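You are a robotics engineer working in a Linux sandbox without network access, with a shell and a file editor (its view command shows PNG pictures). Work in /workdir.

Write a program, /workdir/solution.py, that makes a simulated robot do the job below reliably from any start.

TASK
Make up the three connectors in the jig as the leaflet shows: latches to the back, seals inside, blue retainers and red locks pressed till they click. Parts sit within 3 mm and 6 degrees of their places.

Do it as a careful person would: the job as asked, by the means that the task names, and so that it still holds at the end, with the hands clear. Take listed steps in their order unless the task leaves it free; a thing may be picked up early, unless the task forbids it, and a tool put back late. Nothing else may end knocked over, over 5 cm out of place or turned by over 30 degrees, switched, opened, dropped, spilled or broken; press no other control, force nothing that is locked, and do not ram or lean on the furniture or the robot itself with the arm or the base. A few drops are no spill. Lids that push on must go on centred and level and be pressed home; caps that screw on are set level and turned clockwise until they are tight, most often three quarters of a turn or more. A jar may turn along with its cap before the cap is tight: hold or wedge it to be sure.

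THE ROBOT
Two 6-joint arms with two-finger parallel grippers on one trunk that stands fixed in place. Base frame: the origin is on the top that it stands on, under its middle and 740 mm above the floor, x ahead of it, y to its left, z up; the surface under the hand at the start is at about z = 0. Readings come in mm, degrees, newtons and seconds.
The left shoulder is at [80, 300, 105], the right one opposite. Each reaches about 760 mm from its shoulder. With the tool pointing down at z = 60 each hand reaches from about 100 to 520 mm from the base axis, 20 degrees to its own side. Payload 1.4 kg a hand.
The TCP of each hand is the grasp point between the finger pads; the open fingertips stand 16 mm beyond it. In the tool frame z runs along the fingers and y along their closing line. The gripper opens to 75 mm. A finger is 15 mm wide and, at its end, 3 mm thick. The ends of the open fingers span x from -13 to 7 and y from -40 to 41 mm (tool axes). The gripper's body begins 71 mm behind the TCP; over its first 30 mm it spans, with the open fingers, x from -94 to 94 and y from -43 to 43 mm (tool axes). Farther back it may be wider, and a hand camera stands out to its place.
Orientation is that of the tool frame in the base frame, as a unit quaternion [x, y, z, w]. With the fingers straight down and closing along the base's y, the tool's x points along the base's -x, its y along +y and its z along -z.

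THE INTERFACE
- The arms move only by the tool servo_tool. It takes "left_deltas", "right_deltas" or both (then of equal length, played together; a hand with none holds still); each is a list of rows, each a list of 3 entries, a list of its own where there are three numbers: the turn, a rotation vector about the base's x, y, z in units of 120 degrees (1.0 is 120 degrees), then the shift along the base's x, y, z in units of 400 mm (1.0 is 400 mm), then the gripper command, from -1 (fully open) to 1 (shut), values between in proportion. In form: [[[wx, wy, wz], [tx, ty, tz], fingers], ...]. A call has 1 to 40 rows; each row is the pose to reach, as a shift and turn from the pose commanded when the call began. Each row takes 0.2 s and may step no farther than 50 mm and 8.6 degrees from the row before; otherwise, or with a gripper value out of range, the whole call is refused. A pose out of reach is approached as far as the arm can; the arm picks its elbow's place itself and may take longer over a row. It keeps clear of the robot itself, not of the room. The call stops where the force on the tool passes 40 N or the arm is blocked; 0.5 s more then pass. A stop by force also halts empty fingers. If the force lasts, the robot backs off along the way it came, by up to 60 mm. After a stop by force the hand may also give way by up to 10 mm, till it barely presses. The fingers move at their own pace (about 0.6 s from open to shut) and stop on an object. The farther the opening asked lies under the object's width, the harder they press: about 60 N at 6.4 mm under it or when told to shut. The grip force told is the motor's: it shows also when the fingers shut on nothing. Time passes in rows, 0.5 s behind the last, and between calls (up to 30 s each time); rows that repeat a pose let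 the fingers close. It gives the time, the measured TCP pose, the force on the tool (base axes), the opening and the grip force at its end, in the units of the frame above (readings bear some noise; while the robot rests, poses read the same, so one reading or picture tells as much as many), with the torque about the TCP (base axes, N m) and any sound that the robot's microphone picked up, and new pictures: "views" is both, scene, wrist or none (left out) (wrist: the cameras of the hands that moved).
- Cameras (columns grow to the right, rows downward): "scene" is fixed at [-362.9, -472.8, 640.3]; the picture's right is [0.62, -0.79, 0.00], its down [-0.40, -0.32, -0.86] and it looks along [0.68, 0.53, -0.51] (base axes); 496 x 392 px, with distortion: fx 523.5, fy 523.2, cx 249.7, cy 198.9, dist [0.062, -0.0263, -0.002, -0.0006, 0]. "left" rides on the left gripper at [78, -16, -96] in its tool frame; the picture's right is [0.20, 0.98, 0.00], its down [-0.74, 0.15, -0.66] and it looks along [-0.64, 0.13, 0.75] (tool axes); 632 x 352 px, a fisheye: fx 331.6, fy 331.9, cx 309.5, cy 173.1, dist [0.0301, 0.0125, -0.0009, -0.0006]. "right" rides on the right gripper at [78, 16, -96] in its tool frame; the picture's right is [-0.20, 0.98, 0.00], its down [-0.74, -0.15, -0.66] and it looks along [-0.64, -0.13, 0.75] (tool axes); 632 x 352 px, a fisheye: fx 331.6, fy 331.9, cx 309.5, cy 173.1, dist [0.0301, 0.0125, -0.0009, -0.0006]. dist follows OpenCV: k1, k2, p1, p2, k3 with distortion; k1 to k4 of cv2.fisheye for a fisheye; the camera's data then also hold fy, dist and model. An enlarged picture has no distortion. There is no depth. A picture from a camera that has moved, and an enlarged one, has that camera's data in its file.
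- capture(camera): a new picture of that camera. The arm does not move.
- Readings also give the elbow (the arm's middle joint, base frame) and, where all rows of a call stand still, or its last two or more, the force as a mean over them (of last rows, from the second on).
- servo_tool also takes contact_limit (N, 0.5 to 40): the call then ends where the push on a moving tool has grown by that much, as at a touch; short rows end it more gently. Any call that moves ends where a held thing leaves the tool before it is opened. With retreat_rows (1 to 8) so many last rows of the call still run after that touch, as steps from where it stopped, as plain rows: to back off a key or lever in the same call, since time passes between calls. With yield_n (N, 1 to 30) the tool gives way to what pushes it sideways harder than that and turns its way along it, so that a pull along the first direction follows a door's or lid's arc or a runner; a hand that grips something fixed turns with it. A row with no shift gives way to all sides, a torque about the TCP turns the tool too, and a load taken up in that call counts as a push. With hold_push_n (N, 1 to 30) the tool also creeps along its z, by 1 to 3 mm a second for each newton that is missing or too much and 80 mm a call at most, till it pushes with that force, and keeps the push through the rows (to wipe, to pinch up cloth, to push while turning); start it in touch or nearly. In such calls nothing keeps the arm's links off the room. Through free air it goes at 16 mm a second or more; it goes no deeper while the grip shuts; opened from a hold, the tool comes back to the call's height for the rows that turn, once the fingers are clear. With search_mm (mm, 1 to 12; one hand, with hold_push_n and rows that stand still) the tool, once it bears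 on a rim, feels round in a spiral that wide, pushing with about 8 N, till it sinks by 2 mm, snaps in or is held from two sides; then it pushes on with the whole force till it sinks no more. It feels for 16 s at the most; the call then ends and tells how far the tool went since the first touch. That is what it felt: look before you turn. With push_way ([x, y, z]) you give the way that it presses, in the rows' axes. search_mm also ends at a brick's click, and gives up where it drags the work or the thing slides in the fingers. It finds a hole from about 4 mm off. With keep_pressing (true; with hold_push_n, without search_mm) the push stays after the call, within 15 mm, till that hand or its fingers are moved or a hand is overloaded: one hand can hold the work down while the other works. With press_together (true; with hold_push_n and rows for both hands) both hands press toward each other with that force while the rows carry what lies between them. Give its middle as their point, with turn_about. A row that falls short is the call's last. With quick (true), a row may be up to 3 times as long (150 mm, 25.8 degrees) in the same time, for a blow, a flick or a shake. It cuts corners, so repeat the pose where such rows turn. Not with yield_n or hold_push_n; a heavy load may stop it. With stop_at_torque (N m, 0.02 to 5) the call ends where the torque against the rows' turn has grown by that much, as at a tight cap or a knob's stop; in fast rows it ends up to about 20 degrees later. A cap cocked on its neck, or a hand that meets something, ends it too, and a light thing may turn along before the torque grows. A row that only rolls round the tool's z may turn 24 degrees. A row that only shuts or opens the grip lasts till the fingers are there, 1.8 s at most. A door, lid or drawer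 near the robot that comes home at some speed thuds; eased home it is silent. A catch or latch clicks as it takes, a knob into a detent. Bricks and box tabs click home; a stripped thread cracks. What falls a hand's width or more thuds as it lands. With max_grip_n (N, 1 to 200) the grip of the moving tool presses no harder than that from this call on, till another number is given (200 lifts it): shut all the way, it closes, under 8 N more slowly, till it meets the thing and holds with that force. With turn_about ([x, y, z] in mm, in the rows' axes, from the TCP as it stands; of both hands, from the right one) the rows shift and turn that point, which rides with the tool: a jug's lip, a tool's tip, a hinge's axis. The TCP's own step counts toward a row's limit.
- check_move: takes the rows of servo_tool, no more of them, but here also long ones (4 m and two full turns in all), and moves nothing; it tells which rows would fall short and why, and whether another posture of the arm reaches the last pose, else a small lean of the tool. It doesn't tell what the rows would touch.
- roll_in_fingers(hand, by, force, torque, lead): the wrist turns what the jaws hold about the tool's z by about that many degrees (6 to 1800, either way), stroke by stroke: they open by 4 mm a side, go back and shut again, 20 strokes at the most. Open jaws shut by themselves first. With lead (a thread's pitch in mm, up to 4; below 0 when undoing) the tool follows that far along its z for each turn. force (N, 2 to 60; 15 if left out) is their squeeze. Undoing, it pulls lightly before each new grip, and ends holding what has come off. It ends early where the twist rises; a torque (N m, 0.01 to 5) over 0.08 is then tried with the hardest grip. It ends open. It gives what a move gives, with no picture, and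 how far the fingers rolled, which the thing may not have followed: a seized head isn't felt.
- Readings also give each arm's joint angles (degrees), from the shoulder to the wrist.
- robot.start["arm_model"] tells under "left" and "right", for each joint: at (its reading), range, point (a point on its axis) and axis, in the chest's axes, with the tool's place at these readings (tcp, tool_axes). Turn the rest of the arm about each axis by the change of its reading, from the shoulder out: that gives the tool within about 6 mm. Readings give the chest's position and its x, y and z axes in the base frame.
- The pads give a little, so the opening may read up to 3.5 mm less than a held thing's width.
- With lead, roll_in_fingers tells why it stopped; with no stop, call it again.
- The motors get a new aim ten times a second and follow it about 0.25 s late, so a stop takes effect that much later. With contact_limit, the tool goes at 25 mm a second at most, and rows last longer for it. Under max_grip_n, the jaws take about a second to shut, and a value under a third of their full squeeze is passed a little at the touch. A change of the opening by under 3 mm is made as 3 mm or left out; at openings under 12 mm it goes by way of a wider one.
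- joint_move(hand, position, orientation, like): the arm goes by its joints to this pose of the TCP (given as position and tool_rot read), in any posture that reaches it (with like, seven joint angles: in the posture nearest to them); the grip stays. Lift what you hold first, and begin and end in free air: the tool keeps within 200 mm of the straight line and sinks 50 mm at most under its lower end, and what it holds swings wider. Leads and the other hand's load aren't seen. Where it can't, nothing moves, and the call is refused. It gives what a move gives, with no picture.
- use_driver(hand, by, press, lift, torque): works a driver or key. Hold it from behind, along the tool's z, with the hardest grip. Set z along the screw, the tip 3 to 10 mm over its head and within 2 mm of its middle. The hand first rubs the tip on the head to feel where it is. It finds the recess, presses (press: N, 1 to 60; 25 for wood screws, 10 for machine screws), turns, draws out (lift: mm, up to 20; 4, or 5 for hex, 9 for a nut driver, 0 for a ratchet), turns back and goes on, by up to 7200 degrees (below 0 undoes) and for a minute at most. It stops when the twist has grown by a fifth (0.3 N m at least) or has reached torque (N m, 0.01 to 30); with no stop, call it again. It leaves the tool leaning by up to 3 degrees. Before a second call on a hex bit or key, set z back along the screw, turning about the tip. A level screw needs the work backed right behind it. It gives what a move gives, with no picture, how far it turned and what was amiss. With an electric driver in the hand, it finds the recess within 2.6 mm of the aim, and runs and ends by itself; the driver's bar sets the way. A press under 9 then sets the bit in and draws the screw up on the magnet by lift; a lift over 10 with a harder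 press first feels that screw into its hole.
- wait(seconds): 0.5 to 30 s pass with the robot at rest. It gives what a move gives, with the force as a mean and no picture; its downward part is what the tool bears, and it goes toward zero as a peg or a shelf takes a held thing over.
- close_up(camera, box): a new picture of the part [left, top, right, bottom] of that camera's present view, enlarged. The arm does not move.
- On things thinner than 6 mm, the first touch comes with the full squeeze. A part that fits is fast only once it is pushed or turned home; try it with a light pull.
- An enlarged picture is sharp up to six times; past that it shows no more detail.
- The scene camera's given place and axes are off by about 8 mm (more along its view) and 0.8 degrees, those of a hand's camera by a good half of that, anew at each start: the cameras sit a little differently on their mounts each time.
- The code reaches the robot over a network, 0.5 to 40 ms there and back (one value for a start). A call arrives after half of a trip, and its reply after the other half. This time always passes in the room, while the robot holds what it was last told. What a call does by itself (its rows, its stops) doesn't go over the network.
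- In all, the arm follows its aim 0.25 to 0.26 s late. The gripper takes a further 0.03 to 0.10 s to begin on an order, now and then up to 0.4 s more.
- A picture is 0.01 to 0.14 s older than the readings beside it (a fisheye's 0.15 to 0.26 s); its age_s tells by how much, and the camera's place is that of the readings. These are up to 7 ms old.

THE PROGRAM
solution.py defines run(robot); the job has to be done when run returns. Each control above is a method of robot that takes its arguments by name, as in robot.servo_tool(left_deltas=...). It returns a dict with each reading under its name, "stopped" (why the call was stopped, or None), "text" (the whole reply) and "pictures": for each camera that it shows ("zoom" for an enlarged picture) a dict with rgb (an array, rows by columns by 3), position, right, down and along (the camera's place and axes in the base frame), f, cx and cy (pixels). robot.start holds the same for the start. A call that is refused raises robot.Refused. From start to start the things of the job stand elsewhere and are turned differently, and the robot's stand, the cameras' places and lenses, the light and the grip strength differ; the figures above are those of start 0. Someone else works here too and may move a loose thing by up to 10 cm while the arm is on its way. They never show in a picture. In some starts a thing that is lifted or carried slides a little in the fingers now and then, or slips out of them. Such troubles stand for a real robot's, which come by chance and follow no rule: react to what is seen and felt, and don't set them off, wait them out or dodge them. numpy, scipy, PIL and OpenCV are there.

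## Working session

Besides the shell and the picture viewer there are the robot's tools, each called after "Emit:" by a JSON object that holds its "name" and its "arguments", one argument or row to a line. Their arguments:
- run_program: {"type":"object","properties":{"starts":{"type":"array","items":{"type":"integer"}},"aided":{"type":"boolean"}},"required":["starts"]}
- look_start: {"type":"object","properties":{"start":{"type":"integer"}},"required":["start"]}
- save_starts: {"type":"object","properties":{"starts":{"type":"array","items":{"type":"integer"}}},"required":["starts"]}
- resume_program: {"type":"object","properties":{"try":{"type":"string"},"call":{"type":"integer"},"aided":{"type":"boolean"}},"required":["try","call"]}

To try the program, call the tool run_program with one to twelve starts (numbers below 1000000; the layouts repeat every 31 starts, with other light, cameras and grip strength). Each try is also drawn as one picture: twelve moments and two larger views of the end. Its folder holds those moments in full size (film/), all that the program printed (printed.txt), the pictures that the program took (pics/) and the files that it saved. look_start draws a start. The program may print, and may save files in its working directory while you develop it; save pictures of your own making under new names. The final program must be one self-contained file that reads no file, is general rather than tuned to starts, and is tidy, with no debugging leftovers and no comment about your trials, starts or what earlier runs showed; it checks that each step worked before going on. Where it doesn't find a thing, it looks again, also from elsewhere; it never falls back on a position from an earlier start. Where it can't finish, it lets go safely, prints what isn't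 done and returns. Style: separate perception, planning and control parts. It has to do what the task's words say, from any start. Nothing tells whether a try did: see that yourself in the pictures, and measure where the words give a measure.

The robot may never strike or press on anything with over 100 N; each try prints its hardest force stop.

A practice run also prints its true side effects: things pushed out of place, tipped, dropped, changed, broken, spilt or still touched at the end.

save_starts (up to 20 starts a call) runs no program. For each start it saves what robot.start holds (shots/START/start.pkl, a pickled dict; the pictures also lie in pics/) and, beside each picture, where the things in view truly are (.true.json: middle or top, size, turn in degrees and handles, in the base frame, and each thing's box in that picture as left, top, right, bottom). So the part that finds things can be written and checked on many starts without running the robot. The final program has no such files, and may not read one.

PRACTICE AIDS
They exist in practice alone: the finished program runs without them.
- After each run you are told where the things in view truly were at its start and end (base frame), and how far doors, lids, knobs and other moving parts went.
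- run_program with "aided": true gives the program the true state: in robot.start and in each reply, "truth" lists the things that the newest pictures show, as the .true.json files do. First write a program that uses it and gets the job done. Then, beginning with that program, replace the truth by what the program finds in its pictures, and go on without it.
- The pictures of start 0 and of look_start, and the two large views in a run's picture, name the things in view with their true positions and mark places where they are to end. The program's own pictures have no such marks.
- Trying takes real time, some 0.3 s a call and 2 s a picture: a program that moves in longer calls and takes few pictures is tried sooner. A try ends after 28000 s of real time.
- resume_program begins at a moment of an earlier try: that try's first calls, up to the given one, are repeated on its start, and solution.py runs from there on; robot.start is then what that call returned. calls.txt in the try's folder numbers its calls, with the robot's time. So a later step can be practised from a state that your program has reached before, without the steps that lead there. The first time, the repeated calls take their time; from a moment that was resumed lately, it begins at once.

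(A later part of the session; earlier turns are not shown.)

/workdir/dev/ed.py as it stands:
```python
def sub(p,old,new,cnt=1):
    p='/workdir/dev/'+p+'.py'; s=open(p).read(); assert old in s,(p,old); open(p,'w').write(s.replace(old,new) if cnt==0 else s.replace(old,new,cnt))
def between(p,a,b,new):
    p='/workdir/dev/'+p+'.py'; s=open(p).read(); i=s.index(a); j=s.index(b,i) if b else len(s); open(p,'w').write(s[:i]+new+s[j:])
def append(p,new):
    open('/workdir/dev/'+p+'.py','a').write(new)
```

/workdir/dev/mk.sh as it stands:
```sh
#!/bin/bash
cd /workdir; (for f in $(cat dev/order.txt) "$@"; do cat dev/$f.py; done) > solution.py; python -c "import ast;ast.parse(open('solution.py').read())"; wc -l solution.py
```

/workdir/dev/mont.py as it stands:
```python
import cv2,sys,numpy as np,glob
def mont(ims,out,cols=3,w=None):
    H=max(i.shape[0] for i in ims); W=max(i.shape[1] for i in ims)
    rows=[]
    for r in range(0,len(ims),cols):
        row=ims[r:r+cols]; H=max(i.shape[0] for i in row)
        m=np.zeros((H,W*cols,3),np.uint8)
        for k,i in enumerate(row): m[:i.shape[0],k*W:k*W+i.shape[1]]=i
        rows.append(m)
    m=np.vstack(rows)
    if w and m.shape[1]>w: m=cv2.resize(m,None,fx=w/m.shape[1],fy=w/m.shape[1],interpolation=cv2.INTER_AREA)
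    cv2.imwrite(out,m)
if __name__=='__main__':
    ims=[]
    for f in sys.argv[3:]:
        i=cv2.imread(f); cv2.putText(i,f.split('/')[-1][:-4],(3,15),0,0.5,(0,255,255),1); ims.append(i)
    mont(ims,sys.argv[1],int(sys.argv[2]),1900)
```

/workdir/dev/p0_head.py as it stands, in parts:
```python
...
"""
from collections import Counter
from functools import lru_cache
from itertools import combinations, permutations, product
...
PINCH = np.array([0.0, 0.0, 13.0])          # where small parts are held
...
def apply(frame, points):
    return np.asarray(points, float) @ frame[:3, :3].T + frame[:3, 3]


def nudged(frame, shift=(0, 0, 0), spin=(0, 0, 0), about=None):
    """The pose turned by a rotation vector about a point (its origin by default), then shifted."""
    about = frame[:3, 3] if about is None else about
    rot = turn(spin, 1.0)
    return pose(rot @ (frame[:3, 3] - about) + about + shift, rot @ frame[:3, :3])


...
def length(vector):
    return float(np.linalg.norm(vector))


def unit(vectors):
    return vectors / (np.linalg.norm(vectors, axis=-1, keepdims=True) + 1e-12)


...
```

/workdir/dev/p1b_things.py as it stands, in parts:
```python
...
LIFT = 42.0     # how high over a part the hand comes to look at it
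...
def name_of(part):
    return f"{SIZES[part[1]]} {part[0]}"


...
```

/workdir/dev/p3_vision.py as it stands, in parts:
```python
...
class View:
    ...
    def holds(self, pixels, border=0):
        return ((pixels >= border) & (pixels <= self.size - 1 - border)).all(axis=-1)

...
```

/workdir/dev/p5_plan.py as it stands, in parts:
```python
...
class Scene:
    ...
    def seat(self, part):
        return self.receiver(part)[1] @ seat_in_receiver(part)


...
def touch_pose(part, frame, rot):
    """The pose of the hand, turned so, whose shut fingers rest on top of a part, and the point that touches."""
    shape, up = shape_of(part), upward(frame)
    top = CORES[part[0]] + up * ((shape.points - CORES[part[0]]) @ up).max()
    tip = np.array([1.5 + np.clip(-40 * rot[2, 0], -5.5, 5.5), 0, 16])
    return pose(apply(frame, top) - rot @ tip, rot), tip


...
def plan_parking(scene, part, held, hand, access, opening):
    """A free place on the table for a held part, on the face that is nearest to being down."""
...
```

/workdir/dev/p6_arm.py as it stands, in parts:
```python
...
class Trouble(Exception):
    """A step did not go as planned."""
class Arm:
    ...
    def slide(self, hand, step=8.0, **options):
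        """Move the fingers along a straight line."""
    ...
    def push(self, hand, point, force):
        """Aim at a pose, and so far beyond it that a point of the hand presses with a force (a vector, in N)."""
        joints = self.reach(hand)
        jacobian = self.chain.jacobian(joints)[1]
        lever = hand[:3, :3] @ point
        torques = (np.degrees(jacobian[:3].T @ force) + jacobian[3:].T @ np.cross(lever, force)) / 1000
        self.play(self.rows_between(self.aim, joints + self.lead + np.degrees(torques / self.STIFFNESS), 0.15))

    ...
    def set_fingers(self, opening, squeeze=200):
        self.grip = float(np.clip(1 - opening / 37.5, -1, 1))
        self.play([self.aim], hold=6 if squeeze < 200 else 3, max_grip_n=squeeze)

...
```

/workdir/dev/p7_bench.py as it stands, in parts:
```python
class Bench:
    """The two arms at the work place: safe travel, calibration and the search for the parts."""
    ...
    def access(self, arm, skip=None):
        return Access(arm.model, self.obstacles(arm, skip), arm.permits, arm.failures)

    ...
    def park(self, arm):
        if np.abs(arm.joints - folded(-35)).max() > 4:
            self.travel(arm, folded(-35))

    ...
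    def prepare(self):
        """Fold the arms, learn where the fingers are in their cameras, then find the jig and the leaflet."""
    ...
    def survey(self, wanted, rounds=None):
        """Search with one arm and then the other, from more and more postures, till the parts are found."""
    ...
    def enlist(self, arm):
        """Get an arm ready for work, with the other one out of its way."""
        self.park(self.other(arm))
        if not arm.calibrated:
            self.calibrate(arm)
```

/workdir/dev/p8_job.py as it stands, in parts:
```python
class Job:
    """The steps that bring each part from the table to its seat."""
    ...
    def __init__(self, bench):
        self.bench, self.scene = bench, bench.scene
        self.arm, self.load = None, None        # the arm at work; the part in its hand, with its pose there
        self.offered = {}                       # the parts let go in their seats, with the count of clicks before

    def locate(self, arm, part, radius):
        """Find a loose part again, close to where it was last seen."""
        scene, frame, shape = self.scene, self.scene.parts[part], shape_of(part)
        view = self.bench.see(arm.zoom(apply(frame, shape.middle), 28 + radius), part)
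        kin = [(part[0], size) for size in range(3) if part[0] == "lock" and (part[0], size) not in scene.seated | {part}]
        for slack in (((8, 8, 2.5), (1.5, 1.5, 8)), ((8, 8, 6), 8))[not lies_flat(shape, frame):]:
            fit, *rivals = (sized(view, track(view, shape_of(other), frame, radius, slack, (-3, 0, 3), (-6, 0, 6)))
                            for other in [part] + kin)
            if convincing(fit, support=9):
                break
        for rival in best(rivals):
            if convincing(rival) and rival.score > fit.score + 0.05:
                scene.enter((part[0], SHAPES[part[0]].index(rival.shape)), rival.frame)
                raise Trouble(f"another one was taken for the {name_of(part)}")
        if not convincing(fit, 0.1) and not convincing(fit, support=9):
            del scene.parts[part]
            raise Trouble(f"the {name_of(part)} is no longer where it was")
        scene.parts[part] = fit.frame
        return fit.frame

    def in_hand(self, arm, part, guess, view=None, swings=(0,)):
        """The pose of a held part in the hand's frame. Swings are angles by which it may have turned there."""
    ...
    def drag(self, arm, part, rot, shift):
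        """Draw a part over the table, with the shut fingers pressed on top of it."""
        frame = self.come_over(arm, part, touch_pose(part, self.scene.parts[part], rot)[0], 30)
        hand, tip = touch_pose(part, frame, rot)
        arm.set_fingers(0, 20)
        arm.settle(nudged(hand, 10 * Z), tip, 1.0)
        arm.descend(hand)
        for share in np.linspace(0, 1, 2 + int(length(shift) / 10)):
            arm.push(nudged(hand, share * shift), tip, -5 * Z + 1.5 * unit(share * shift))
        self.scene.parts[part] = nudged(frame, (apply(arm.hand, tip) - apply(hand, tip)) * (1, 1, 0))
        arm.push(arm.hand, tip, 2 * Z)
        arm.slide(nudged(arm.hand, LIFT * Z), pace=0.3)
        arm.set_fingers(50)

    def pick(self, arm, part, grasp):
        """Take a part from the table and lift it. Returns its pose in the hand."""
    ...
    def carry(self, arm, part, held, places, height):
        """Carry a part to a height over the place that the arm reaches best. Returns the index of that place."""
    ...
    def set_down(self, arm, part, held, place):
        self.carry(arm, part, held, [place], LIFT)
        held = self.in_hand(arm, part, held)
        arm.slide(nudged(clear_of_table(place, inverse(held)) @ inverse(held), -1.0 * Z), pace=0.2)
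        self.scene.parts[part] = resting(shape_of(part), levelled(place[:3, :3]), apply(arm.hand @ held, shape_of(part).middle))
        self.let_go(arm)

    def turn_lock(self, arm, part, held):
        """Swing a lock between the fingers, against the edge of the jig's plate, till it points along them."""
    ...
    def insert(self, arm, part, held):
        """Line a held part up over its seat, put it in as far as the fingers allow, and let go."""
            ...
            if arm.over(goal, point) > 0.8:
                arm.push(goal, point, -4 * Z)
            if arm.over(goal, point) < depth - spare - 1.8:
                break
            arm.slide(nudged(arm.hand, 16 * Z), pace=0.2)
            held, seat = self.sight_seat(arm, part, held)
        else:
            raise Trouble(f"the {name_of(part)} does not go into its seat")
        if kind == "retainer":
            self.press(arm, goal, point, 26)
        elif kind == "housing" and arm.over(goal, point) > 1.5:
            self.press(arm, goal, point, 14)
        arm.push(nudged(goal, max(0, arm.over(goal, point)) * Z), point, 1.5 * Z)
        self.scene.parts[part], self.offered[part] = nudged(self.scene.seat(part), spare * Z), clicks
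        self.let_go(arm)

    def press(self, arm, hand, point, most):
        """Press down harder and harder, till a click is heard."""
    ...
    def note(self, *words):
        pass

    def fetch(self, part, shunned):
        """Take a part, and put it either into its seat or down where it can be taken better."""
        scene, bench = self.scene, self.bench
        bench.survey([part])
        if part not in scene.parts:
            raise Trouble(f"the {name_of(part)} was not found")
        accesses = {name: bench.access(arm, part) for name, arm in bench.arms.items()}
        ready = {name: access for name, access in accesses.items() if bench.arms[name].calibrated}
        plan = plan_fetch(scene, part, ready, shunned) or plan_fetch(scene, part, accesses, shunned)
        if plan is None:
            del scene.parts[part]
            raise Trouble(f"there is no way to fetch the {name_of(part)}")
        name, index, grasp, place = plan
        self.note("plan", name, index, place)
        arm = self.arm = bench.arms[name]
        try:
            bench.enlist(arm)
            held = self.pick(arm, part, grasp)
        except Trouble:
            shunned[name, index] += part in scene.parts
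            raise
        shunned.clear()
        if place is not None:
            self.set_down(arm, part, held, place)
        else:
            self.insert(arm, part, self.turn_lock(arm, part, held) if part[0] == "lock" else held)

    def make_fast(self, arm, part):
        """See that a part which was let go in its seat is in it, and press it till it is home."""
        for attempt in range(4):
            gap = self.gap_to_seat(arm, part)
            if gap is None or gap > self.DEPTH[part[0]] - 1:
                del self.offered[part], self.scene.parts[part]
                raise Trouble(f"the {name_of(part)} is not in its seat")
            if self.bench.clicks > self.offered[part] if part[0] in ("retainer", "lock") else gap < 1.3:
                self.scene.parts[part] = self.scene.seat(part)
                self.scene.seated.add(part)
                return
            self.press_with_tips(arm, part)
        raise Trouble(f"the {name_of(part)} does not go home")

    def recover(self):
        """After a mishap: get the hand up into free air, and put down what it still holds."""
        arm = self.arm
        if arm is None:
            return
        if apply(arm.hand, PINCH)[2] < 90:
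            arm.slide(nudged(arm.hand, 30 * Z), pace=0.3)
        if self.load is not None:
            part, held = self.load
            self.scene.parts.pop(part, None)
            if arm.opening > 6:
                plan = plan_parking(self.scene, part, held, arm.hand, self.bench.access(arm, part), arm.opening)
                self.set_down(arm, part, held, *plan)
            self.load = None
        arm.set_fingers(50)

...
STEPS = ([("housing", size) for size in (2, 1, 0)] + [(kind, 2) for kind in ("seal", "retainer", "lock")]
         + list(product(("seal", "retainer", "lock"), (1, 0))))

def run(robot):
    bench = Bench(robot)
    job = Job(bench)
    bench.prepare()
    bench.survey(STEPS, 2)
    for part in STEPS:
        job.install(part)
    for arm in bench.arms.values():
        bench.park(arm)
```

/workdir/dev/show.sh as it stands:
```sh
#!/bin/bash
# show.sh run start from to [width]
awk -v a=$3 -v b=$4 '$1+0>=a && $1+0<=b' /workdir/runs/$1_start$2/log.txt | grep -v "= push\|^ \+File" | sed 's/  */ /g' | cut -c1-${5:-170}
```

```bash
cd /workdir/dev; python - <<'E'
from ed import *
sub('p8_job','''        for share in np.linspace(0, 1, 2 + int(length(shift) / 10)):
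            arm.push(nudged(hand, share * shift), tip, -5 * Z + 1.5 * unit(share * shift))
        self.scene.parts[part] = nudged(frame, (apply(arm.hand, tip) - apply(hand, tip)) * (1, 1, 0))
''','''        arm.push(hand, tip, -4 * Z)
        for aim in range(10, int(length(shift)) + 30, 8):
            surplus = max(0, aim - length(shift))
            arm.push(nudged(hand, (aim - surplus) * unit(shift)), tip, -4 * Z + (2 + 0.3 * surplus) * unit(shift))
            moved = (apply(arm.hand, tip) - apply(hand, tip)) * (1, 1, 0)
            self.scene.parts[part] = nudged(frame, moved)
            if moved @ unit(shift) > length(shift) - 3:
                break
''')
sub('p8_job','''        if kind == "retainer":
            self.press(arm, goal, point, 26)''','''        self.scene.parts[part], self.offered[part], self.load = nudged(self.scene.seat(part), spare * Z), clicks, None
        if kind == "retainer":
            self.press(arm, goal, point, 26)''')
sub('p8_job','''        self.scene.parts[part], self.offered[part] = nudged(self.scene.seat(part), spare * Z), clicks
''','')
between('p8_job','    def fetch(','    def make_fast(','''    def choose(self, planner, part):
        """Plan with the arms that are calibrated, and failing that with both."""
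        accesses = {name: self.bench.access(arm, part) for name, arm in self.bench.arms.items()}
        ready = {name: access for name, access in accesses.items() if self.bench.arms[name].calibrated}
        return planner(self.scene, part, ready) or (planner(self.scene, part, accesses) if ready != accesses else None)

    def fetch(self, part):
        """Put a part into its seat, or else move it to where it can be taken better."""
        self.bench.survey([part])
        if part not in self.scene.parts:
            raise Trouble(f"the {name_of(part)} was not found")
        plan = self.choose(plan_fetch, part)
        drag = self.choose(plan_drag, part) if plan is None or self.fumbles >= 2 else None
        self.note("plan", plan and (plan[0], self.scene.parts[part] @ plan[1].frame, plan[1].opening, plan[2]), drag)
        if plan is None and drag is None:
            del self.scene.parts[part]
            raise Trouble(f"there is no way to fetch the {name_of(part)}")
        arm = self.arm = self.bench.arms[(drag or plan)[0]]
        self.bench.enlist(arm)
        if drag:
            self.fumbles = 0
            arm.failures.append(touch_pose(part, self.scene.parts[part], drag[1])[0])
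            return self.drag(arm, part, *drag[1:])
        _, grasp, place = plan
        self.fumbles += 1
        arm.failures.append(self.scene.parts[part] @ grasp.frame)
        held = self.pick(arm, part, grasp)
        self.fumbles = 0
        arm.failures.pop()
        if place is not None:
            self.set_down(arm, part, held, place)
        else:
            self.insert(arm, part, self.turn_lock(arm, part, held) if part[0] == "lock" else held)

''')
sub('p8_job',"clicks before\n","clicks before\n        self.fumbles = 0                        # how many picks in a row have failed\n")
between('p8_job','    def recover(','STEPS = ','''    def clear_hand(self, arm):
        """Get the hand up into free air, and put down what it still holds."""
        if self.load is None and arm.grip == 1 and arm.opening > 6:
            arm.set_fingers(arm.opening + 12)
        if apply(arm.hand, PINCH)[2] < 90:
            arm.slide(nudged(arm.hand, 30 * Z), pace=0.3)
        if self.load is not None:
            part, held = self.load
            self.scene.parts.pop(part, None)
            if arm.opening > 6:
                plan = plan_parking(self.scene, part, held, arm.hand, self.bench.access(arm, part), arm.opening)
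                if plan is None:
                    raise Trouble(f"there is no free place for the {name_of(part)}")
                self.set_down(arm, part, held, *plan)
            self.load = None
        arm.set_fingers(50)

    def recover(self):
        """After a mishap: leave the arm at work empty and in free air."""
        for _ in range(3 if self.arm else 0):
            try:
                return self.clear_hand(self.arm)
            except Trouble as trouble:
                self.note("TROUBLE in recover", trouble)
        if self.arm:
            self.load = None
            self.arm.set_fingers(60)

    def install(self, part):
        """Bring a part to its seat and make it fast, beginning anew after any mishap."""
        last = None
        for _ in range(14):
            try:
                if part not in self.offered:
                    self.fetch(part)
                if part in self.offered:
                    return self.make_fast(self.arm, part)
            except Trouble as trouble:
                self.note("TROUBLE", trouble)
                last = trouble
                self.recover()
        raise Trouble(f"the {name_of(part)} could not be fitted: {last}")


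''')
between('p8_job','def run(robot):',None,'''def run(robot):
    bench = Bench(robot)
    job = Job(bench)
    try:
        bench.prepare()
        bench.survey(STEPS, 2)
        for part in STEPS:
            job.install(part)
    except (Trouble, robot.Refused) as trouble:
        print(f"Stopped: {trouble}.")
    for arm in bench.arms.values():
        with suppress(Trouble, robot.Refused):
            bench.park(arm)
    undone = [name_of(part) for part in STEPS if part not in bench.scene.seated]
    print("Not fitted: " + ", ".join(undone) + "." if undone else "All three connectors are made up.")
''')
sub('p0_head','from collections import Counter\n','from contextlib import suppress\n')
sub('p8_job','''        self.carry(arm, part, held, [place], LIFT)
        held = self.in_hand(arm, part, held)
''','''        self.carry(arm, part, held, [place], LIFT)
        with suppress(Trouble):
            held = self.in_hand(arm, part, held)
''')
sub('p8_job','''            del scene.parts[part]
            raise Trouble(f"the {name_of(part)} is no longer''','''            del scene.parts[part]
            raise Trouble(f"the {name_of(part)} is no longer''')
E
cd ..; dev/mk.sh d_log; cat dev/rep.py
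```

```text
2032 solution.py
import sys,glob,re
for d in sorted(glob.glob('/workdir/runs/%s_start*'%sys.argv[1]),key=lambda d:int(d.split('start')[1])):
    try: L=open(d+'/log.txt').read().split('\n')
    except Exception: print(d,'no log'); continue
    done=sum('> install' in l for l in L)
    end=[l for l in L if 'END real' in l]
    print('==',d.split('/')[-1],'installs',done,end[0].strip() if end else 'RUNNING '+L[-2][:12], 'EXC' if any('Traceback' in l for l in L) else '')
    cur=''
    for l in L:
        if '> install' in l: cur=l.split('install')[1]
        if 'TROUBLE' in l or 'REFUSED' in l or (l.startswith(('Trouble','Type','Value','Key','Index','Attr','Name','solution')) ): print('   ',cur,re.sub(' +',' ',l)[:170])
```

Emit:
{"name": "run_program", "arguments": {
  "starts": [3,6,10,12,15,17],
  "aided": true
}}

```text
start 3: the program ran to its end; ended at 1342 s after 999 calls; force stops 0; side effects: none; picture: runs/024_start3/film.png
truly, at the start (base frame, mm): small connector housing middle [374.0, 267.0, 18.0], turned -121.0 degrees; small wire seal middle [325.0, 387.0, 5.0], turned -168.0 degrees; medium connector housing middle [194.0, 140.0, 15.0], turned 117.0 degrees; medium wire seal middle [157.0, 226.0, 5.0], turned 62.0 degrees; large connector housing middle [374.0, 200.0, 18.0], turned 68.0 degrees; large wire seal middle [391.0, 335.0, 5.0], turned -120.0 degrees; small retainer middle [213.0, -90.0, 7.0], turned -98.0 degrees; small latch lock middle [294.0, 299.0, 7.0], turned -5.0 degrees; medium retainer middle [123.0, 101.0, 7.0], turned 54.0 degrees; medium latch lock middle [171.0, 39.0, 5.0], turned -58.0 degrees; large retainer middle [271.0, -127.0, 7.0], turned -8.0 degrees; large latch lock middle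 [495.0, -116.0, 5.0], turned -131.0 degrees; brake hub middle [308.0, -375.0, 9.0], turned -180.0 degrees; yellow wire reel middle [315.0, -458.0, 23.0], turned 180.0 degrees; blue wire reel middle [226.0, -375.0, 23.0], turned -180.0 degrees; leaflet middle [575.0, 143.0, 133.0], turned -86.0 degrees
truly, at the end (base frame, mm): small connector housing middle [282.0, 230.0, 31.0], turned -90.0 degrees; small wire seal middle [325.0, 387.0, 5.0], turned -168.0 degrees; medium connector housing middle [282.0, 155.0, 31.0], turned -90.0 degrees; medium wire seal middle [157.0, 226.0, 5.0], turned 62.0 degrees; large connector housing middle [282.0, 70.0, 31.0], turned -90.0 degrees; small retainer middle [213.0, -90.0, 7.0], turned -98.0 degrees; small latch lock middle [294.0, 299.0, 7.0], turned -5.0 degrees; medium retainer middle [123.0, 101.0, 7.0], turned 54.0 degrees; medium latch lock middle [171.0, 39.0, 5.0], turned -58.0 degrees; large retainer middle [274.0, 69.0, 52.0], turned -90.0 degrees; large latch lock middle [292.0, -74.0, 5.0], turned -68.0 degrees; blue wire reel middle [226.0, -375.0, 23.0], turned -180.0 degrees; white wire reel middle [226.0, -464.0, 23.0], turned -180.0 degrees; brake hub middle [308.0, -375.0, 9.0], turned -180.0 degrees; yellow wire reel middle [315.0, -458.0, 23.0], turned 180.0 degrees; brake hub middle [371.0, -512.0, 9.0], turned -180.0 degrees
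Stopped: the large lock could not be fitted: the large lock is no longer where it was.
Not fitted: large lock, medium seal, small seal, medium retainer, small retainer, medium lock, small lock.

start 6: the program ran to its end; ended at 911 s after 696 calls; force stops 0; side effects: none; picture: runs/024_start6/film.png
truly, at the start (base frame, mm): small connector housing middle [70.0, 144.0, 18.0], turned 177.0 degrees; small wire seal middle [209.0, 429.0, 5.0], turned -132.0 degrees; medium connector housing middle [416.0, 243.0, 18.0], turned 32.0 degrees; medium wire seal middle [452.0, 312.0, 5.0], turned -18.0 degrees; large connector housing middle [375.0, 135.0, 18.0], turned -8.0 degrees; large wire seal middle [464.0, 179.0, 5.0], turned -34.0 degrees; small latch lock middle [168.0, 166.0, 5.0], turned 39.0 degrees; medium retainer middle [-11.0, 109.0, 7.0], turned 48.0 degrees; medium latch lock middle [98.0, -5.0, 5.0], turned 35.0 degrees; large retainer middle [120.0, -98.0, 7.0], turned 146.0 degrees; large latch lock middle [344.0, 311.0, 5.0], turned 87.0 degrees; leaflet middle [453.0, -70.0, 133.0], turned -140.0 degrees
truly, at the end (base frame, mm): small connector housing middle [291.0, 176.0, 31.0], turned -135.0 degrees; small wire seal middle [287.0, 181.0, 38.0], turned -135.0 degrees; medium connector housing middle [238.0, 123.0, 31.0], turned -135.0 degrees; medium wire seal middle [234.0, 128.0, 38.0], turned 45.0 degrees; large connector housing middle [178.0, 62.0, 31.0], turned -135.0 degrees; large wire seal middle [173.0, 67.0, 38.0], turned 45.0 degrees; small retainer middle [286.0, 181.0, 50.0], turned -134.0 degrees; small latch lock middle [299.0, 168.0, 50.0], turned 45.0 degrees; medium retainer middle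 [233.0, 128.0, 50.0], turned 45.0 degrees; medium latch lock middle [246.0, 115.0, 50.0], turned 45.0 degrees; large retainer middle [173.0, 67.0, 50.0], turned -135.0 degrees; large latch lock middle [186.0, 54.0, 50.0], turned 45.0 degrees; leaflet middle [-147.0, -631.0, 133.0], turned -135.0 degrees; leaflet middle [453.0, -70.0, 133.0], turned -140.0 degrees
All three connectors are made up.

start 10: the program ran to its end; ended at 981 s after 766 calls; force stops 0; side effects: none; picture: runs/024_start10/film.png
truly, at the start (base frame, mm): small connector housing middle [140.0, 167.0, 18.0], turned 76.0 degrees; small wire seal middle [322.0, 324.0, 5.0], turned -166.0 degrees; medium connector housing middle [387.0, 264.0, 18.0], turned -92.0 degrees; medium wire seal middle [146.0, 526.0, 5.0], turned 1.0 degrees; large connector housing middle [299.0, 490.0, 18.0], turned -32.0 degrees; large wire seal middle [178.0, 368.0, 5.0], turned 150.0 degrees; small retainer middle [330.0, 370.0, 7.0], turned 117.0 degrees; small latch lock middle [204.0, 134.0, 5.0], turned 36.0 degrees; medium retainer middle [198.0, 215.0, 7.0], turned 86.0 degrees; medium latch lock middle [158.0, 61.0, 5.0], turned -142.0 degrees; large retainer middle [80.0, 65.0, 7.0], turned -148.0 degrees; large latch lock middle [100.0, 126.0, 5.0], turned 90.0 degrees; yellow wire reel middle [315.0, -358.0, 23.0], turned 180.0 degrees; brake hub middle [308.0, -275.0, 9.0], turned -180.0 degrees; leaflet middle [541.0, 225.0, 133.0], turned -95.0 degrees; brake hub middle [371.0, -412.0, 9.0], turned -180.0 degrees
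truly, at the end (base frame, mm): small connector housing middle [282.0, 330.0, 31.0], turned -90.0 degrees; medium connector housing middle [282.0, 255.0, 31.0], turned -90.0 degrees; medium wire seal middle [275.0, 254.0, 38.0], turned -90.0 degrees; large connector housing middle [282.0, 170.0, 31.0], turned -90.0 degrees; large wire seal middle [275.0, 169.0, 38.0], turned 90.0 degrees; small retainer middle [275.0, 330.0, 50.0], turned 90.0 degrees; small latch lock middle [293.0, 330.0, 50.0], turned 91.0 degrees; medium retainer middle [275.0, 255.0, 50.0], turned 90.0 degrees; medium latch lock middle [293.0, 255.0, 50.0], turned 90.0 degrees; large retainer middle [275.0, 170.0, 50.0], turned 90.0 degrees; large latch lock middle [293.0, 170.0, 50.0], turned 87.0 degrees; white wire reel middle [226.0, -364.0, 23.0], turned -180.0 degrees; blue wire reel middle [226.0, -275.0, 23.0], turned -180.0 degrees; yellow wire reel middle [315.0, -358.0, 23.0], turned 180.0 degrees; brake hub middle [308.0, -275.0, 9.0], turned -180.0 degrees; brake hub middle [371.0, -412.0, 9.0], turned -180.0 degrees
All three connectors are made up.

start 12: the program ran to its end; ended at 1313 s after 913 calls; force stops 0; side effects: none; picture: runs/024_start12/film.png
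truly, at the start (base frame, mm): small connector housing middle [245.0, 558.0, 18.0], turned 58.0 degrees; small wire seal middle [98.0, 646.0, 5.0], turned -107.0 degrees; medium connector housing middle [483.0, 612.0, 18.0], turned 106.0 degrees; medium wire seal middle [242.0, 126.0, 5.0], turned -130.0 degrees; large connector housing middle [43.0, 492.0, 18.0], turned -125.0 degrees; large wire seal middle [356.0, 614.0, 5.0], turned -157.0 degrees; small retainer middle [337.0, 375.0, 7.0], turned -118.0 degrees; small latch lock middle [179.0, 368.0, 5.0], turned -30.0 degrees; medium retainer middle [126.0, 392.0, 7.0], turned -165.0 degrees; medium latch lock middle [293.0, 89.0, 5.0], turned 153.0 degrees; large retainer middle [474.0, 41.0, 7.0], turned 12.0 degrees; large latch lock middle [371.0, 541.0, 5.0], turned 59.0 degrees; brake hub middle [371.0, -312.0, 9.0], turned -180.0 degrees; yellow wire reel middle [315.0, -258.0, 23.0], turned 180.0 degrees; brake hub middle [371.0, -385.0, 9.0], turned -180.0 degrees; brake hub middle [308.0, -175.0, 9.0], turned -180.0 degrees
truly, at the end (base frame, mm): small connector housing middle [282.0, 430.0, 31.0], turned -90.0 degrees; small wire seal middle [275.0, 430.0, 38.0], turned -90.0 degrees; medium connector housing middle [282.0, 355.0, 31.0], turned -90.0 degrees; medium wire seal middle [275.0, 356.0, 38.0], turned -90.0 degrees; large connector housing middle [282.0, 270.0, 31.0], turned -90.0 degrees; large wire seal middle [275.0, 271.0, 38.0], turned -90.0 degrees; small retainer middle [275.0, 430.0, 50.0], turned -90.0 degrees; small latch lock middle [293.0, 430.0, 50.0], turned 89.0 degrees; medium retainer middle [275.0, 355.0, 50.0], turned 90.0 degrees; medium latch lock middle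 [293.0, 355.0, 50.0], turned 91.0 degrees; large retainer middle [275.0, 270.0, 50.0], turned 90.0 degrees; large latch lock middle [293.0, 270.0, 50.0], turned 89.0 degrees; white wire reel middle [226.0, -264.0, 23.0], turned -180.0 degrees; yellow wire reel middle [315.0, -258.0, 23.0], turned 180.0 degrees; wire guide middle [368.0, -458.0, 30.0], turned -90.0 degrees; brake hub middle [371.0, -385.0, 9.0], turned -180.0 degrees
All three connectors are made up.

start 15: the program ran to its end; ended at 1225 s after 895 calls; force stops 0; side effects: none; picture: runs/024_start15/film.png
truly, at the start (base frame, mm): small connector housing middle [380.0, 346.0, 18.0], turned 74.0 degrees; small wire seal middle [339.0, 216.0, 5.0], turned 83.0 degrees; medium connector housing middle [457.0, 456.0, 18.0], turned 152.0 degrees; medium wire seal middle [201.0, 106.0, 5.0], turned -121.0 degrees; large connector housing middle [253.0, 363.0, 18.0], turned 34.0 degrees; large wire seal middle [197.0, 286.0, 5.0], turned 91.0 degrees; small retainer middle [268.0, -170.0, 7.0], turned 156.0 degrees; small latch lock middle [317.0, 289.0, 5.0], turned 80.0 degrees; medium retainer middle [155.0, -114.0, 7.0], turned 51.0 degrees; medium latch lock middle [214.0, 451.0, 5.0], turned -47.0 degrees; large retainer middle [123.0, 27.0, 7.0], turned 139.0 degrees; large latch lock middle [384.0, 277.0, 5.0], turned -170.0 degrees; brake hub middle [308.0, -375.0, 9.0], turned -180.0 degrees; yellow wire reel middle [315.0, -458.0, 23.0], turned 180.0 degrees; blue wire reel middle [226.0, -375.0, 23.0], turned -180.0 degrees; brake hub middle [371.0, -512.0, 9.0], turned -180.0 degrees
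truly, at the end (base frame, mm): small connector housing middle [282.0, 230.0, 31.0], turned -90.0 degrees; medium connector housing middle [282.0, 155.0, 31.0], turned -90.0 degrees; large connector housing middle [282.0, 70.0, 31.0], turned -90.0 degrees; small retainer middle [275.0, 230.0, 50.0], turned -90.0 degrees; small latch lock middle [293.0, 230.0, 50.0], turned 89.0 degrees; medium retainer middle [275.0, 155.0, 50.0], turned 90.0 degrees; medium latch lock middle [293.0, 155.0, 50.0], turned 91.0 degrees; large retainer middle [275.0, 70.0, 50.0], turned 90.0 degrees; large latch lock middle [293.0, 70.0, 50.0], turned 90.0 degrees; blue wire reel middle [226.0, -375.0, 23.0], turned -180.0 degrees; white wire reel middle [226.0, -464.0, 23.0], turned -180.0 degrees; brake hub middle [308.0, -375.0, 9.0], turned -180.0 degrees; yellow wire reel middle [315.0, -458.0, 23.0], turned 180.0 degrees; brake hub middle [371.0, -512.0, 9.0], turned -180.0 degrees; brake hub middle [371.0, -585.0, 9.0], turned -180.0 degrees; wire guide middle [368.0, -658.0, 30.0], turned -90.0 degrees
All three connectors are made up.

start 17: the program ran to its end; ended at 1159 s after 938 calls; force stops 0; side effects: none; picture: runs/024_start17/film.png
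truly, at the start (base frame, mm): small connector housing middle [190.0, 552.0, 18.0], turned -7.0 degrees; small wire seal middle [192.0, 98.0, 5.0], turned 122.0 degrees; medium connector housing middle [257.0, 394.0, 18.0], turned -74.0 degrees; medium wire seal middle [313.0, 336.0, 5.0], turned -156.0 degrees; large connector housing middle [183.0, 323.0, 18.0], turned 17.0 degrees; small retainer middle [182.0, 191.0, 7.0], turned 37.0 degrees; small latch lock middle [150.0, 40.0, 5.0], turned 124.0 degrees; medium retainer middle [243.0, -201.0, 7.0], turned 169.0 degrees; medium latch lock middle [376.0, -32.0, 5.0], turned 129.0 degrees; large retainer middle [252.0, -72.0, 7.0], turned 63.0 degrees; large latch lock middle [96.0, 36.0, 5.0], turned -75.0 degrees; brake hub middle [308.0, -375.0, 9.0], turned -180.0 degrees; leaflet middle [528.0, 144.0, 133.0], turned -90.0 degrees; yellow wire reel middle [315.0, -458.0, 23.0], turned 180.0 degrees; blue wire reel middle [226.0, -375.0, 23.0], turned -180.0 degrees; brake hub middle [371.0, -512.0, 9.0], turned -180.0 degrees
truly, at the end (base frame, mm): small connector housing middle [282.0, 230.0, 31.0], turned -90.0 degrees; small wire seal middle [275.0, 231.0, 38.0], turned 90.0 degrees; medium connector housing middle [282.0, 155.0, 31.0], turned -90.0 degrees; medium wire seal middle [275.0, 156.0, 38.0], turned -90.0 degrees; large connector housing middle [282.0, 70.0, 31.0], turned -90.0 degrees; small retainer middle [275.0, 230.0, 50.0], turned 91.0 degrees; small latch lock middle [293.0, 230.0, 50.0], turned 90.0 degrees; medium retainer middle [275.0, 155.0, 50.0], turned -90.0 degrees; medium latch lock middle [293.0, 155.0, 50.0], turned 90.0 degrees; large retainer middle [275.0,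 70.0, 50.0], turned 91.0 degrees; large latch lock middle [293.0, 70.0, 50.0], turned 91.0 degrees; blue wire reel middle [226.0, -375.0, 23.0], turned -180.0 degrees; white wire reel middle [226.0, -464.0, 23.0], turned -180.0 degrees; brake hub middle [308.0, -375.0, 9.0], turned -180.0 degrees; yellow wire reel middle [315.0, -458.0, 23.0], turned 180.0 degrees; brake hub middle [371.0, -512.0, 9.0], turned -180.0 degrees
All three connectors are made up.
```

```bash
cd /workdir; python dev/rep.py 024; cat runs/024_start*/printed.txt
```

```text
== 024_start3 installs 6 999 1341.9  END real 1415 cpu 454 pics 296 rss 588 
     (lock, 2)  599 853.7 # TROUBLE the large lock is no longer where it was
     (lock, 2)  599 853.7 # TROUBLE in recover a pose is out of the left arm's reach
     (lock, 2)  599 853.7 # TROUBLE in recover a pose is out of the left arm's reach
     (lock, 2)  599 853.7 # TROUBLE in recover a pose is out of the left arm's reach
== 024_start6 installs 12 696  910.8  END real 824 cpu 82 pics 150 rss 557 
     (lock, 2)  337 434.2 # TROUBLE the seat of the large lock is not seen
     (lock, 2)  339 435.7 # TROUBLE the seat of the large lock is not seen
== 024_start10 installs 12 766  981.0  END real 922 cpu 95 pics 173 rss 615 
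== 024_start12 installs 12 913 1313.2  END real 1282 cpu 283 pics 228 rss 586 
     (seal, 2)  396 576.2 # TROUBLE the large seal is no longer where it was
     (retainer, 1)  643 948.9 # TROUBLE there is less room at the medium retainer than it seemed
== 024_start15 installs 12 895 1225.3  END real 1019 cpu 76 pics 191 rss 583 
     (lock, 0)  836 1138.8 # TROUBLE the small lock is not seen in the fingers
== 024_start17 installs 12 938 1159.3  END real 1110 cpu 184 pics 209 rss 621 
     (seal, 2)  270 282.5 # TROUBLE the left arm was stopped: out of reach
All three connectors are made up.
All three connectors are made up.
All three connectors are made up.
All three connectors are made up.
Stopped: the large lock could not be fitted: the large lock is no longer where it was.
Not fitted: large lock, medium seal, small seal, medium retainer, small retainer, medium lock, small lock.
All three connectors are made up.
```

```bash
cd /workdir; grep -n "STATE" runs/024_start3/log.txt | tr -s ' ' | cut -d' ' -f2 | tr '\n' ' '; echo; awk '/> install \(retainer, 2\)/{f=1} /> install \(lock, 2\)/{f=0} f' runs/024_start3/log.txt | sed 's/  */ /g' | grep -v "ov[0-9]" | tail -32 | cut -c1-170; awk '/> install \(lock, 2\)/{f=1} f' runs/024_start3/log.txt | sed 's/  */ /g' | grep "# plan\|TROUB\|> drag" | cut -c1-210
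```

```text
153 179 385 409 429 479 
 460 744.9 > carry left (retainer, 2) <[ 1.4 0.3 21. ] yaw90.8 z[ 0. -0.01 -1. ]> (<[278.5 71.8 48.5] yaw-90.5 z[0. 0. 1.]>, <[278.5 71.8 48.5] yaw89.5 z[0. 0. 1.]>) 24
 463 753.4 < carry 1
 464 753.4 < in_hand <[ 1.4 0.2 21.1] yaw90.8 z[ 0. -0.01 -1. ]> ([274.0, 69.0, 78.0], -90.0, 1) hand z [-0.01 -0.01 -1. ]
 466 758.6 = settle [-0.2 0.3 -0.42] [ 0.22 0.03 -0.2 ] F [1.1, 0.5, 2.2] w 45.1 42.7
 467 758.6 < in_hand <[ 1.5 0.1 21. ] yaw91.1 z[-0. -0.01 -1. ]> ([275.0, 70.0, 63.0], -90.0, 0) hand z [-0. -0.01 -1. ]
 468 760.4 = descend [-0.05 0.45 0.77] [ 0.03 0.19 -0.36] F [0.8, 1.4, 2.5] w 45.1 42.4
 468 760.4 > press left <[279.4 70.7 65. ] yaw-179.3 z[ 0. -0. -1.]> [ 1.49 0.14 21.03] 26
 469 761.7 = push [ 0.24 0.64 -0.11] [ 0.27 -0.03 -0.13] F [-0.2, 0.9, 8.1] w 45.1 42.3
 469 761.7 # press 6 [ 0.25 0.74 -0.11]
 470 762.8 = push [ 0.14 0.63 -0.41] [ 0.38 -0.14 -0.24] F [2.3, -0.7, 13.1] w 45.1 42.5
 470 762.8 # press 10 [ 0.19 0.77 -0.41]
 471 764.0 = push [ 0.34 0.63 -0.71] [ 0.38 -0.14 -0.24] F [-1.1, 1.3, 15.3] w 45.1 42.8
 471 764.0 # press 14 [ 0.39 0.77 -0.71]
 472 765.1 = push [ 0.33 0.62 -1.11] [ 0.5 -0.14 -0.24] F [-1.2, 1.2, 18.4] w 45.1 42.8
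 472 765.1 # press 18 [ 0.39 0.81 -1.11]
 473 766.2 = push [ 0.64 1.23 -1.91] [ 0.5 -0.14 -0.12] F [0.2, -0.1, 24.0] w 45.1 42.2
 473 766.2 # press 22 [ 0.69 1.42 -1.91]
 474 767.3 ! servo_tool None ['heard: snap'] ['heard']
 474 767.3 = push [-0.07 1.51 -3.12] [ 0.84 -0.01 -0.12] F [-1.7, 1.5, 26.3] w 45.1 42.6
 474 767.3 # press 26 [-0.06 1.82 -3.12]
 475 769.9 ! servo_tool None ['heard: pop'] ['heard']
 475 769.9 = push [0.04 0.53 0.3 ] [ 0.38 -0.14 -0.24] F [-1.3, 2.2, 3.9] w 45.1 42.9
 476 771.0 = push [-0.27 0.24 0.49] [ 0.15 0.08 -0.01] F [0.1, 0.5, 1.2] w 45.1 42.5
 476 771.0 > let_go left
 477 772.5 = set_fingers F [2.26, -1.05, 1.48] w 57.1 0.1
 478 774.4 = slide [-0.8 1.24 -2.5 ] [ 0.56 0.36 -0. ] F [0.8, 0.7, -2.6] w 57.1 0.1
 478 774.4 > make_fast left (retainer, 2)
 478 774.4 > gap_to_seat left (retainer, 2)
 479 774.4 # gap 0.99 151.44
 479 774.4 < gap_to_seat 1.82
 479 774.4 truth ([274.0, 69.0, 52.0], -90.0, 0) ([282.0, 70.0, 31.0], -90.0, 0)
 479 774.4 STATE 479
 595 846.5 # plan (left, <[ 487.5 -104.6 17.6] yaw137.7 z[ 0.39 -0.35 -0.85]>, 31.82, <[281.2 367.5 4.2] yaw-132.4 z[-0.74 0.67 0. ]>) None
 599 853.7 # TROUBLE the large lock is no longer where it was
 599 853.7 # TROUBLE in recover a pose is out of the left arm's reach
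 599 853.7 # TROUBLE in recover a pose is out of the left arm's reach
 599 853.7 # TROUBLE in recover a pose is out of the left arm's reach
 716 934.5 # plan (right, <[ 538.6 -192.1 18.3] yaw142.0 z[ 0.25 -0.2 -0.95]>, 31.82, <[310.2 -68.2 4.2] yaw-68.0 z[-0.93 -0.37 0. ]>) None
 794 1040.7 # plan (right, <[291.2 -75.4 18.5] yaw-158.0 z[-0. -0. -1.]>, 31.82, <[310.2 -68.2 4.2] yaw-68.0 z[-0.93 -0.37 0. ]>) None
 811 1067.5 # plan (right, <[292. -75.6 18.5] yaw-158.0 z[-0. -0. -1.]>, 31.82, <[310.2 -68.2 4.2] yaw-68.0 z[-0.93 -0.37 0. ]>) None
 827 1089.9 # plan (right, <[292.3 -74.8 18.5] yaw-158.0 z[-0. -0. -1.]>, 31.82, <[310.2 -68.2 4.2] yaw-68.0 z[-0.93 -0.37 0. ]>) None
 844 1114.8 # plan (right, <[291.9 -75. 18.5] yaw-158.0 z[-0. -0. -1.]>, 31.82, <[310.2 -68.2 4.2] yaw-68.0 z[-0.93 -0.37 0. ]>) None
 861 1139.7 # plan (right, <[291.8 -74.2 18.5] yaw-158.0 z[-0. -0. -1.]>, 31.82, <[310.2 -68.2 4.2] yaw-68.0 z[-0.93 -0.37 0. ]>) None
 878 1164.5 # plan (right, <[292.3 -73.9 18.5] yaw-158.0 z[-0. -0. -1.]>, 31.82, <[310.2 -68.2 4.2] yaw-68.0 z[-0.93 -0.37 0. ]>) None
 894 1186.5 # plan (right, <[292.2 -74.6 18.5] yaw-158.0 z[-0. -0. -1.]>, 31.82, <[310.2 -68.2 4.2] yaw-68.0 z[-0.93 -0.37 0. ]>) None
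 911 1211.3 # plan (right, <[291.9 -74.4 18.5] yaw-158.0 z[-0. -0. -1.]>, 31.82, <[310.2 -68.2 4.2] yaw-68.0 z[-0.93 -0.37 0. ]>) None
 928 1235.9 # plan (right, <[292.3 -74.5 18.5] yaw-158.0 z[-0. -0. -1.]>, 31.82, <[310.2 -68.2 4.2] yaw-68.0 z[-0.93 -0.37 0. ]>) None
 945 1260.8 # plan (right, <[292.2 -74. 18.5] yaw-158.0 z[-0. -0. -1.]>, 31.82, <[310.2 -68.2 4.2] yaw-68.0 z[-0.93 -0.37 0. ]>) None
 962 1285.7 # plan (right, <[292.3 -74.6 18.5] yaw-158.0 z[-0. -0. -1.]>, 31.82, <[310.2 -68.2 4.2] yaw-68.0 z[-0.93 -0.37 0. ]>) None
 980 1313.1 # plan (right, <[292.6 -74.3 18.5] yaw-158.0 z[-0. -0. -1.]>, 31.82, <[310.2 -68.2 4.2] yaw-68.0 z[-0.93 -0.37 0. ]>) None
```

```bash
cd /workdir; grep -h "heard" runs/02[14]*/log.txt | sed 's/.*heard: //' | sort | uniq -c; dev/show.sh 024 6 326 345 150 | grep -v "truth" | tail -32; echo; dev/show.sh 024 15 815 845 150 | grep -v "# swing\|ov[0-9]" | head -40; echo; dev/show.sh 024 17 262 272 400
```

```text
      1 pop'] ['heard']
     61 snap'] ['heard']
 336 434.2 = set_fingers F [1.63, -2.0, -0.97] w 50.2 0.1
 336 434.2 > gap_to_seat left (lock, 2)
 337 434.2 ov93 track housing2 Fit(0.59/81 <[155.3 69.7 13.6] yaw-134.7 z[-0. -0. 1.]>)
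 337 434.2 # TROUBLE the seat of the large lock is not seen
 337 434.2 > recover
 337 434.2 > clear_hand left
 338 435.7 = set_fingers F [1.49, -1.39, -0.91] w 50.2 0.2
 338 435.7 > make_fast left (lock, 2)
 338 435.7 > gap_to_seat left (lock, 2)
 339 435.7 ov94 track housing2 Fit(0.58/81 <[155.2 69.8 13.6] yaw-134.8 z[-0. -0. 1.]>)
 339 435.7 # TROUBLE the seat of the large lock is not seen
 339 435.7 > recover
 339 435.7 > clear_hand left
 340 437.2 = set_fingers F [1.2, -1.79, -0.92] w 50.2 0.1
 340 437.2 > make_fast left (lock, 2)
 340 437.2 > gap_to_seat left (lock, 2)
 341 437.2 ov95 track housing2 Fit(0.82/113 <[155.1 69.9 13.1] yaw-134.1 z[ 0.01 -0.01 1. ]>)
 341 437.2 # gap 0.96 37.16
 341 437.2 < gap_to_seat -0.83
 341 437.2 STATE 341
 341 437.2 > install (seal, 1)
 341 437.2 > fetch (seal, 1)
 341 437.2 > survey ((seal, 1))
 341 437.2 > choose function (seal, 1)
 341 437.2 < choose (left, Grasp, None)
 341 437.2 # plan (left, <[431.8 320.9 20.4] yaw72.7 z[-0.01 0.01 -1. ]>, 43.30, None) None
 341 437.2 > pick left (seal, 1)
 341 437.2 > come_over left (seal, 1) <[431.8 320.9 20.4] yaw72.7 z[-0.01 0.01 -1. ]> 43.30
 342 439.2 = set_fingers F [0.99, -1.23, -1.3] w 43.2 0.1
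 345 442.9 ov96 track seal1 Fit(1.00/96 <[433.6 320.5 -0.4] yaw162.3 z[ 0.01 -0.01 1. ]>)
 345 442.9 < locate <[433.6 320.5 -0.4] yaw162.3 z[ 0.01 -0.01 1. ]> ([452.0, 312.0, 5.0], -18.0, 0) hand z [-0.01 0.01 -1. ]
 345 442.9 < come_over <[433.6 320.5 -0.4] yaw162.3 z[ 0.01 -0.01 1. ]>

 825 1122.4 = slide [ 3.5 1.89 -1.28] [ 0.18 0.12 -0.1 ] F [0.4, -1.7, 0.0] w 13.9 4.7
 826 1124.4 = set_fingers F [-0.98, -0.13, -0.63] w 13.3 24.1
 827 1125.7 = slide [ 1.4 1.28 -0.57] [0.01 0.23 0.23] F [-3.5, -0.7, -3.5] w 13.3 23.6
 828 1125.7 < in_hand <[-7.9 0.2 33.8] yaw90.9 z[ 0.07 0.01 -1. ]> ([320.0, 263.0, 39.0], 90.0, 13) hand z [ 0.18 0.01 -0.98]
 828 1125.7 < turn_lock <[-7.9 0.2 33.8] yaw90.9 z[ 0.07 0.01 -1. ]>
 828 1125.7 > insert left (lock, 0) <[-7.9 0.2 33.8] yaw90.9 z[ 0.07 0.01 -1. ]>
 828 1125.7 > carry left (lock, 0) <[-7.9 0.2 33.8] yaw90.9 z[ 0.07 0.01 -1. ]> (<[310.9 230. 48.5] yaw-90.1 z[0. 0. 1.]>, <[310.9 230. 48.5] yaw89.9 
 830 1128.6 < carry 1
 831 1128.6 < in_hand <[-8. 0.1 33.9] yaw90.7 z[ 0.07 0.01 -1. ]> ([295.0, 230.0, 86.0], 91.0, 1) hand z [-0.07 0.01 -1. ]
 835 1138.8 = settle [-0.35 -0.2 -0.79] [0. 0.19 0.02] F [1.0, 0.7, 2.3] w 13.3 23.8
 836 1138.8 # TROUBLE the small lock is not seen in the fingers
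 836 1138.8 > recover
 836 1138.8 > clear_hand left
 837 1141.2 = slide [-0.42 -0.95 0.72] [ 0.36 0.19 -0.02] F [0.7, 0.2, -1.3] w 13.3 23.3
 841 1141.2 > set_down left (lock, 0) <[-8. 0.1 33.9] yaw90.7 z[ 0.07 0.01 -1. ]> <[162.7 105.2 -0.2] yaw89.7 z[ 0. -0. 1.]>
 841 1141.2 > carry left (lock, 0) <[-8. 0.1 33.9] yaw90.7 z[ 0.07 0.01 -1. ]> (<[162.7 105.2 -0.2] yaw89.7 z[ 0. -0. 1.]>) 42.00
 844 1144.7 < carry 0
 845 1144.7 < in_hand <[-7.6 0.1 33.4] yaw90.7 z[ 0.07 0. -1. ]> ([148.0, 106.0, 54.0], 91.0, 1) hand z [-0.07 0.01 -1. ]

 267 276.3 < choose (left, Grasp, <[358.4 290.2 0. ] yaw145.5 z[0. 0. 1.]>)
 267 276.3 # plan (left, <[127.5 402.8 18.7] yaw145.5 z[-0.15 0.1 -0.98]>, 47.30, <[358.4 290.2 0. ] yaw145.5 z[0. 0. 1.]>) None
 267 276.3 > pick left (seal, 2)
 267 276.3 > come_over left (seal, 2) <[127.5 402.8 18.7] yaw145.5 z[-0.15 0.1 -0.98]> 47.30
 268 278.6 = set_fingers F [-0.06, 0.33, -2.41] w 47.4 0.2
 270 282.5 ! servo_tool None ["left hand out of reach, approached as far as the arm can: row 16 (row 16: the arm would meet the robot's body; short by 13.0 mm and 0.0 degrees)"] ['left hand out of reach, approached as far as the arm can']
 270 282.5 # TROUBLE the left arm was stopped: out of reach
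 270 282.5 > recover
 270 282.5 > clear_hand left
 271 284.0 = slide [-1.88 0.13 -2.8 ] [ 0.09 0.34 -0.13] F [-0.2, -1.5, -2.3] w 47.4 0.1
 272 285.3 = set_fingers F [0.22, -1.98, -2.23] w 50.5 0.1
 272 285.3 > fetch (seal, 2)
 272 285.3 > survey ((seal, 2))
 272 285.3 > choose function (seal, 2)
```

```bash
cd /workdir; dev/show.sh 024 15 835 836 150 | grep "ov[0-9]" | head -3; N=$(dev/show.sh 024 15 836 836 150 | grep -o "ov[0-9]*" | head -1 | tr -d ov); python dev/mont.py tmp/m.png 3 runs/024_start6/ov/093.jpg runs/024_start6/ov/095.jpg runs/024_start15/ov/$N.jpg; grep -c check_move runs/024_start*/calls.txt; sed -n 268,272p runs/024_start17/calls.txt
```

```text
 836 1138.8 ov188 track lock0 Fit(0.99/24 <[-7.7 0.1 33.5] yaw90.7 z[ 0.07 0.01 -1. ]>)
 836 1138.8 ov189 track lock0 Fit(0.70/21 <[-23.5 -0.2 23.2] yaw91.0 z[ 0.87 0.01 -0.49]>)
 836 1138.8 ov190 track lock0 Fit(0.52/18 <[-24.2 0.1 24.1] yaw90.5 z[ 0.8 0.01 -0.6 ]>)
runs/024_start10/calls.txt:166
runs/024_start12/calls.txt:192
runs/024_start15/calls.txt:166
runs/024_start17/calls.txt:264
runs/024_start3/calls.txt:305
runs/024_start6/calls.txt:150
268 278.6 s servo_tool
269 278.8 s check_move
270 282.5 s servo_tool
271 284.0 s servo_tool
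272 285.3 s servo_tool
```

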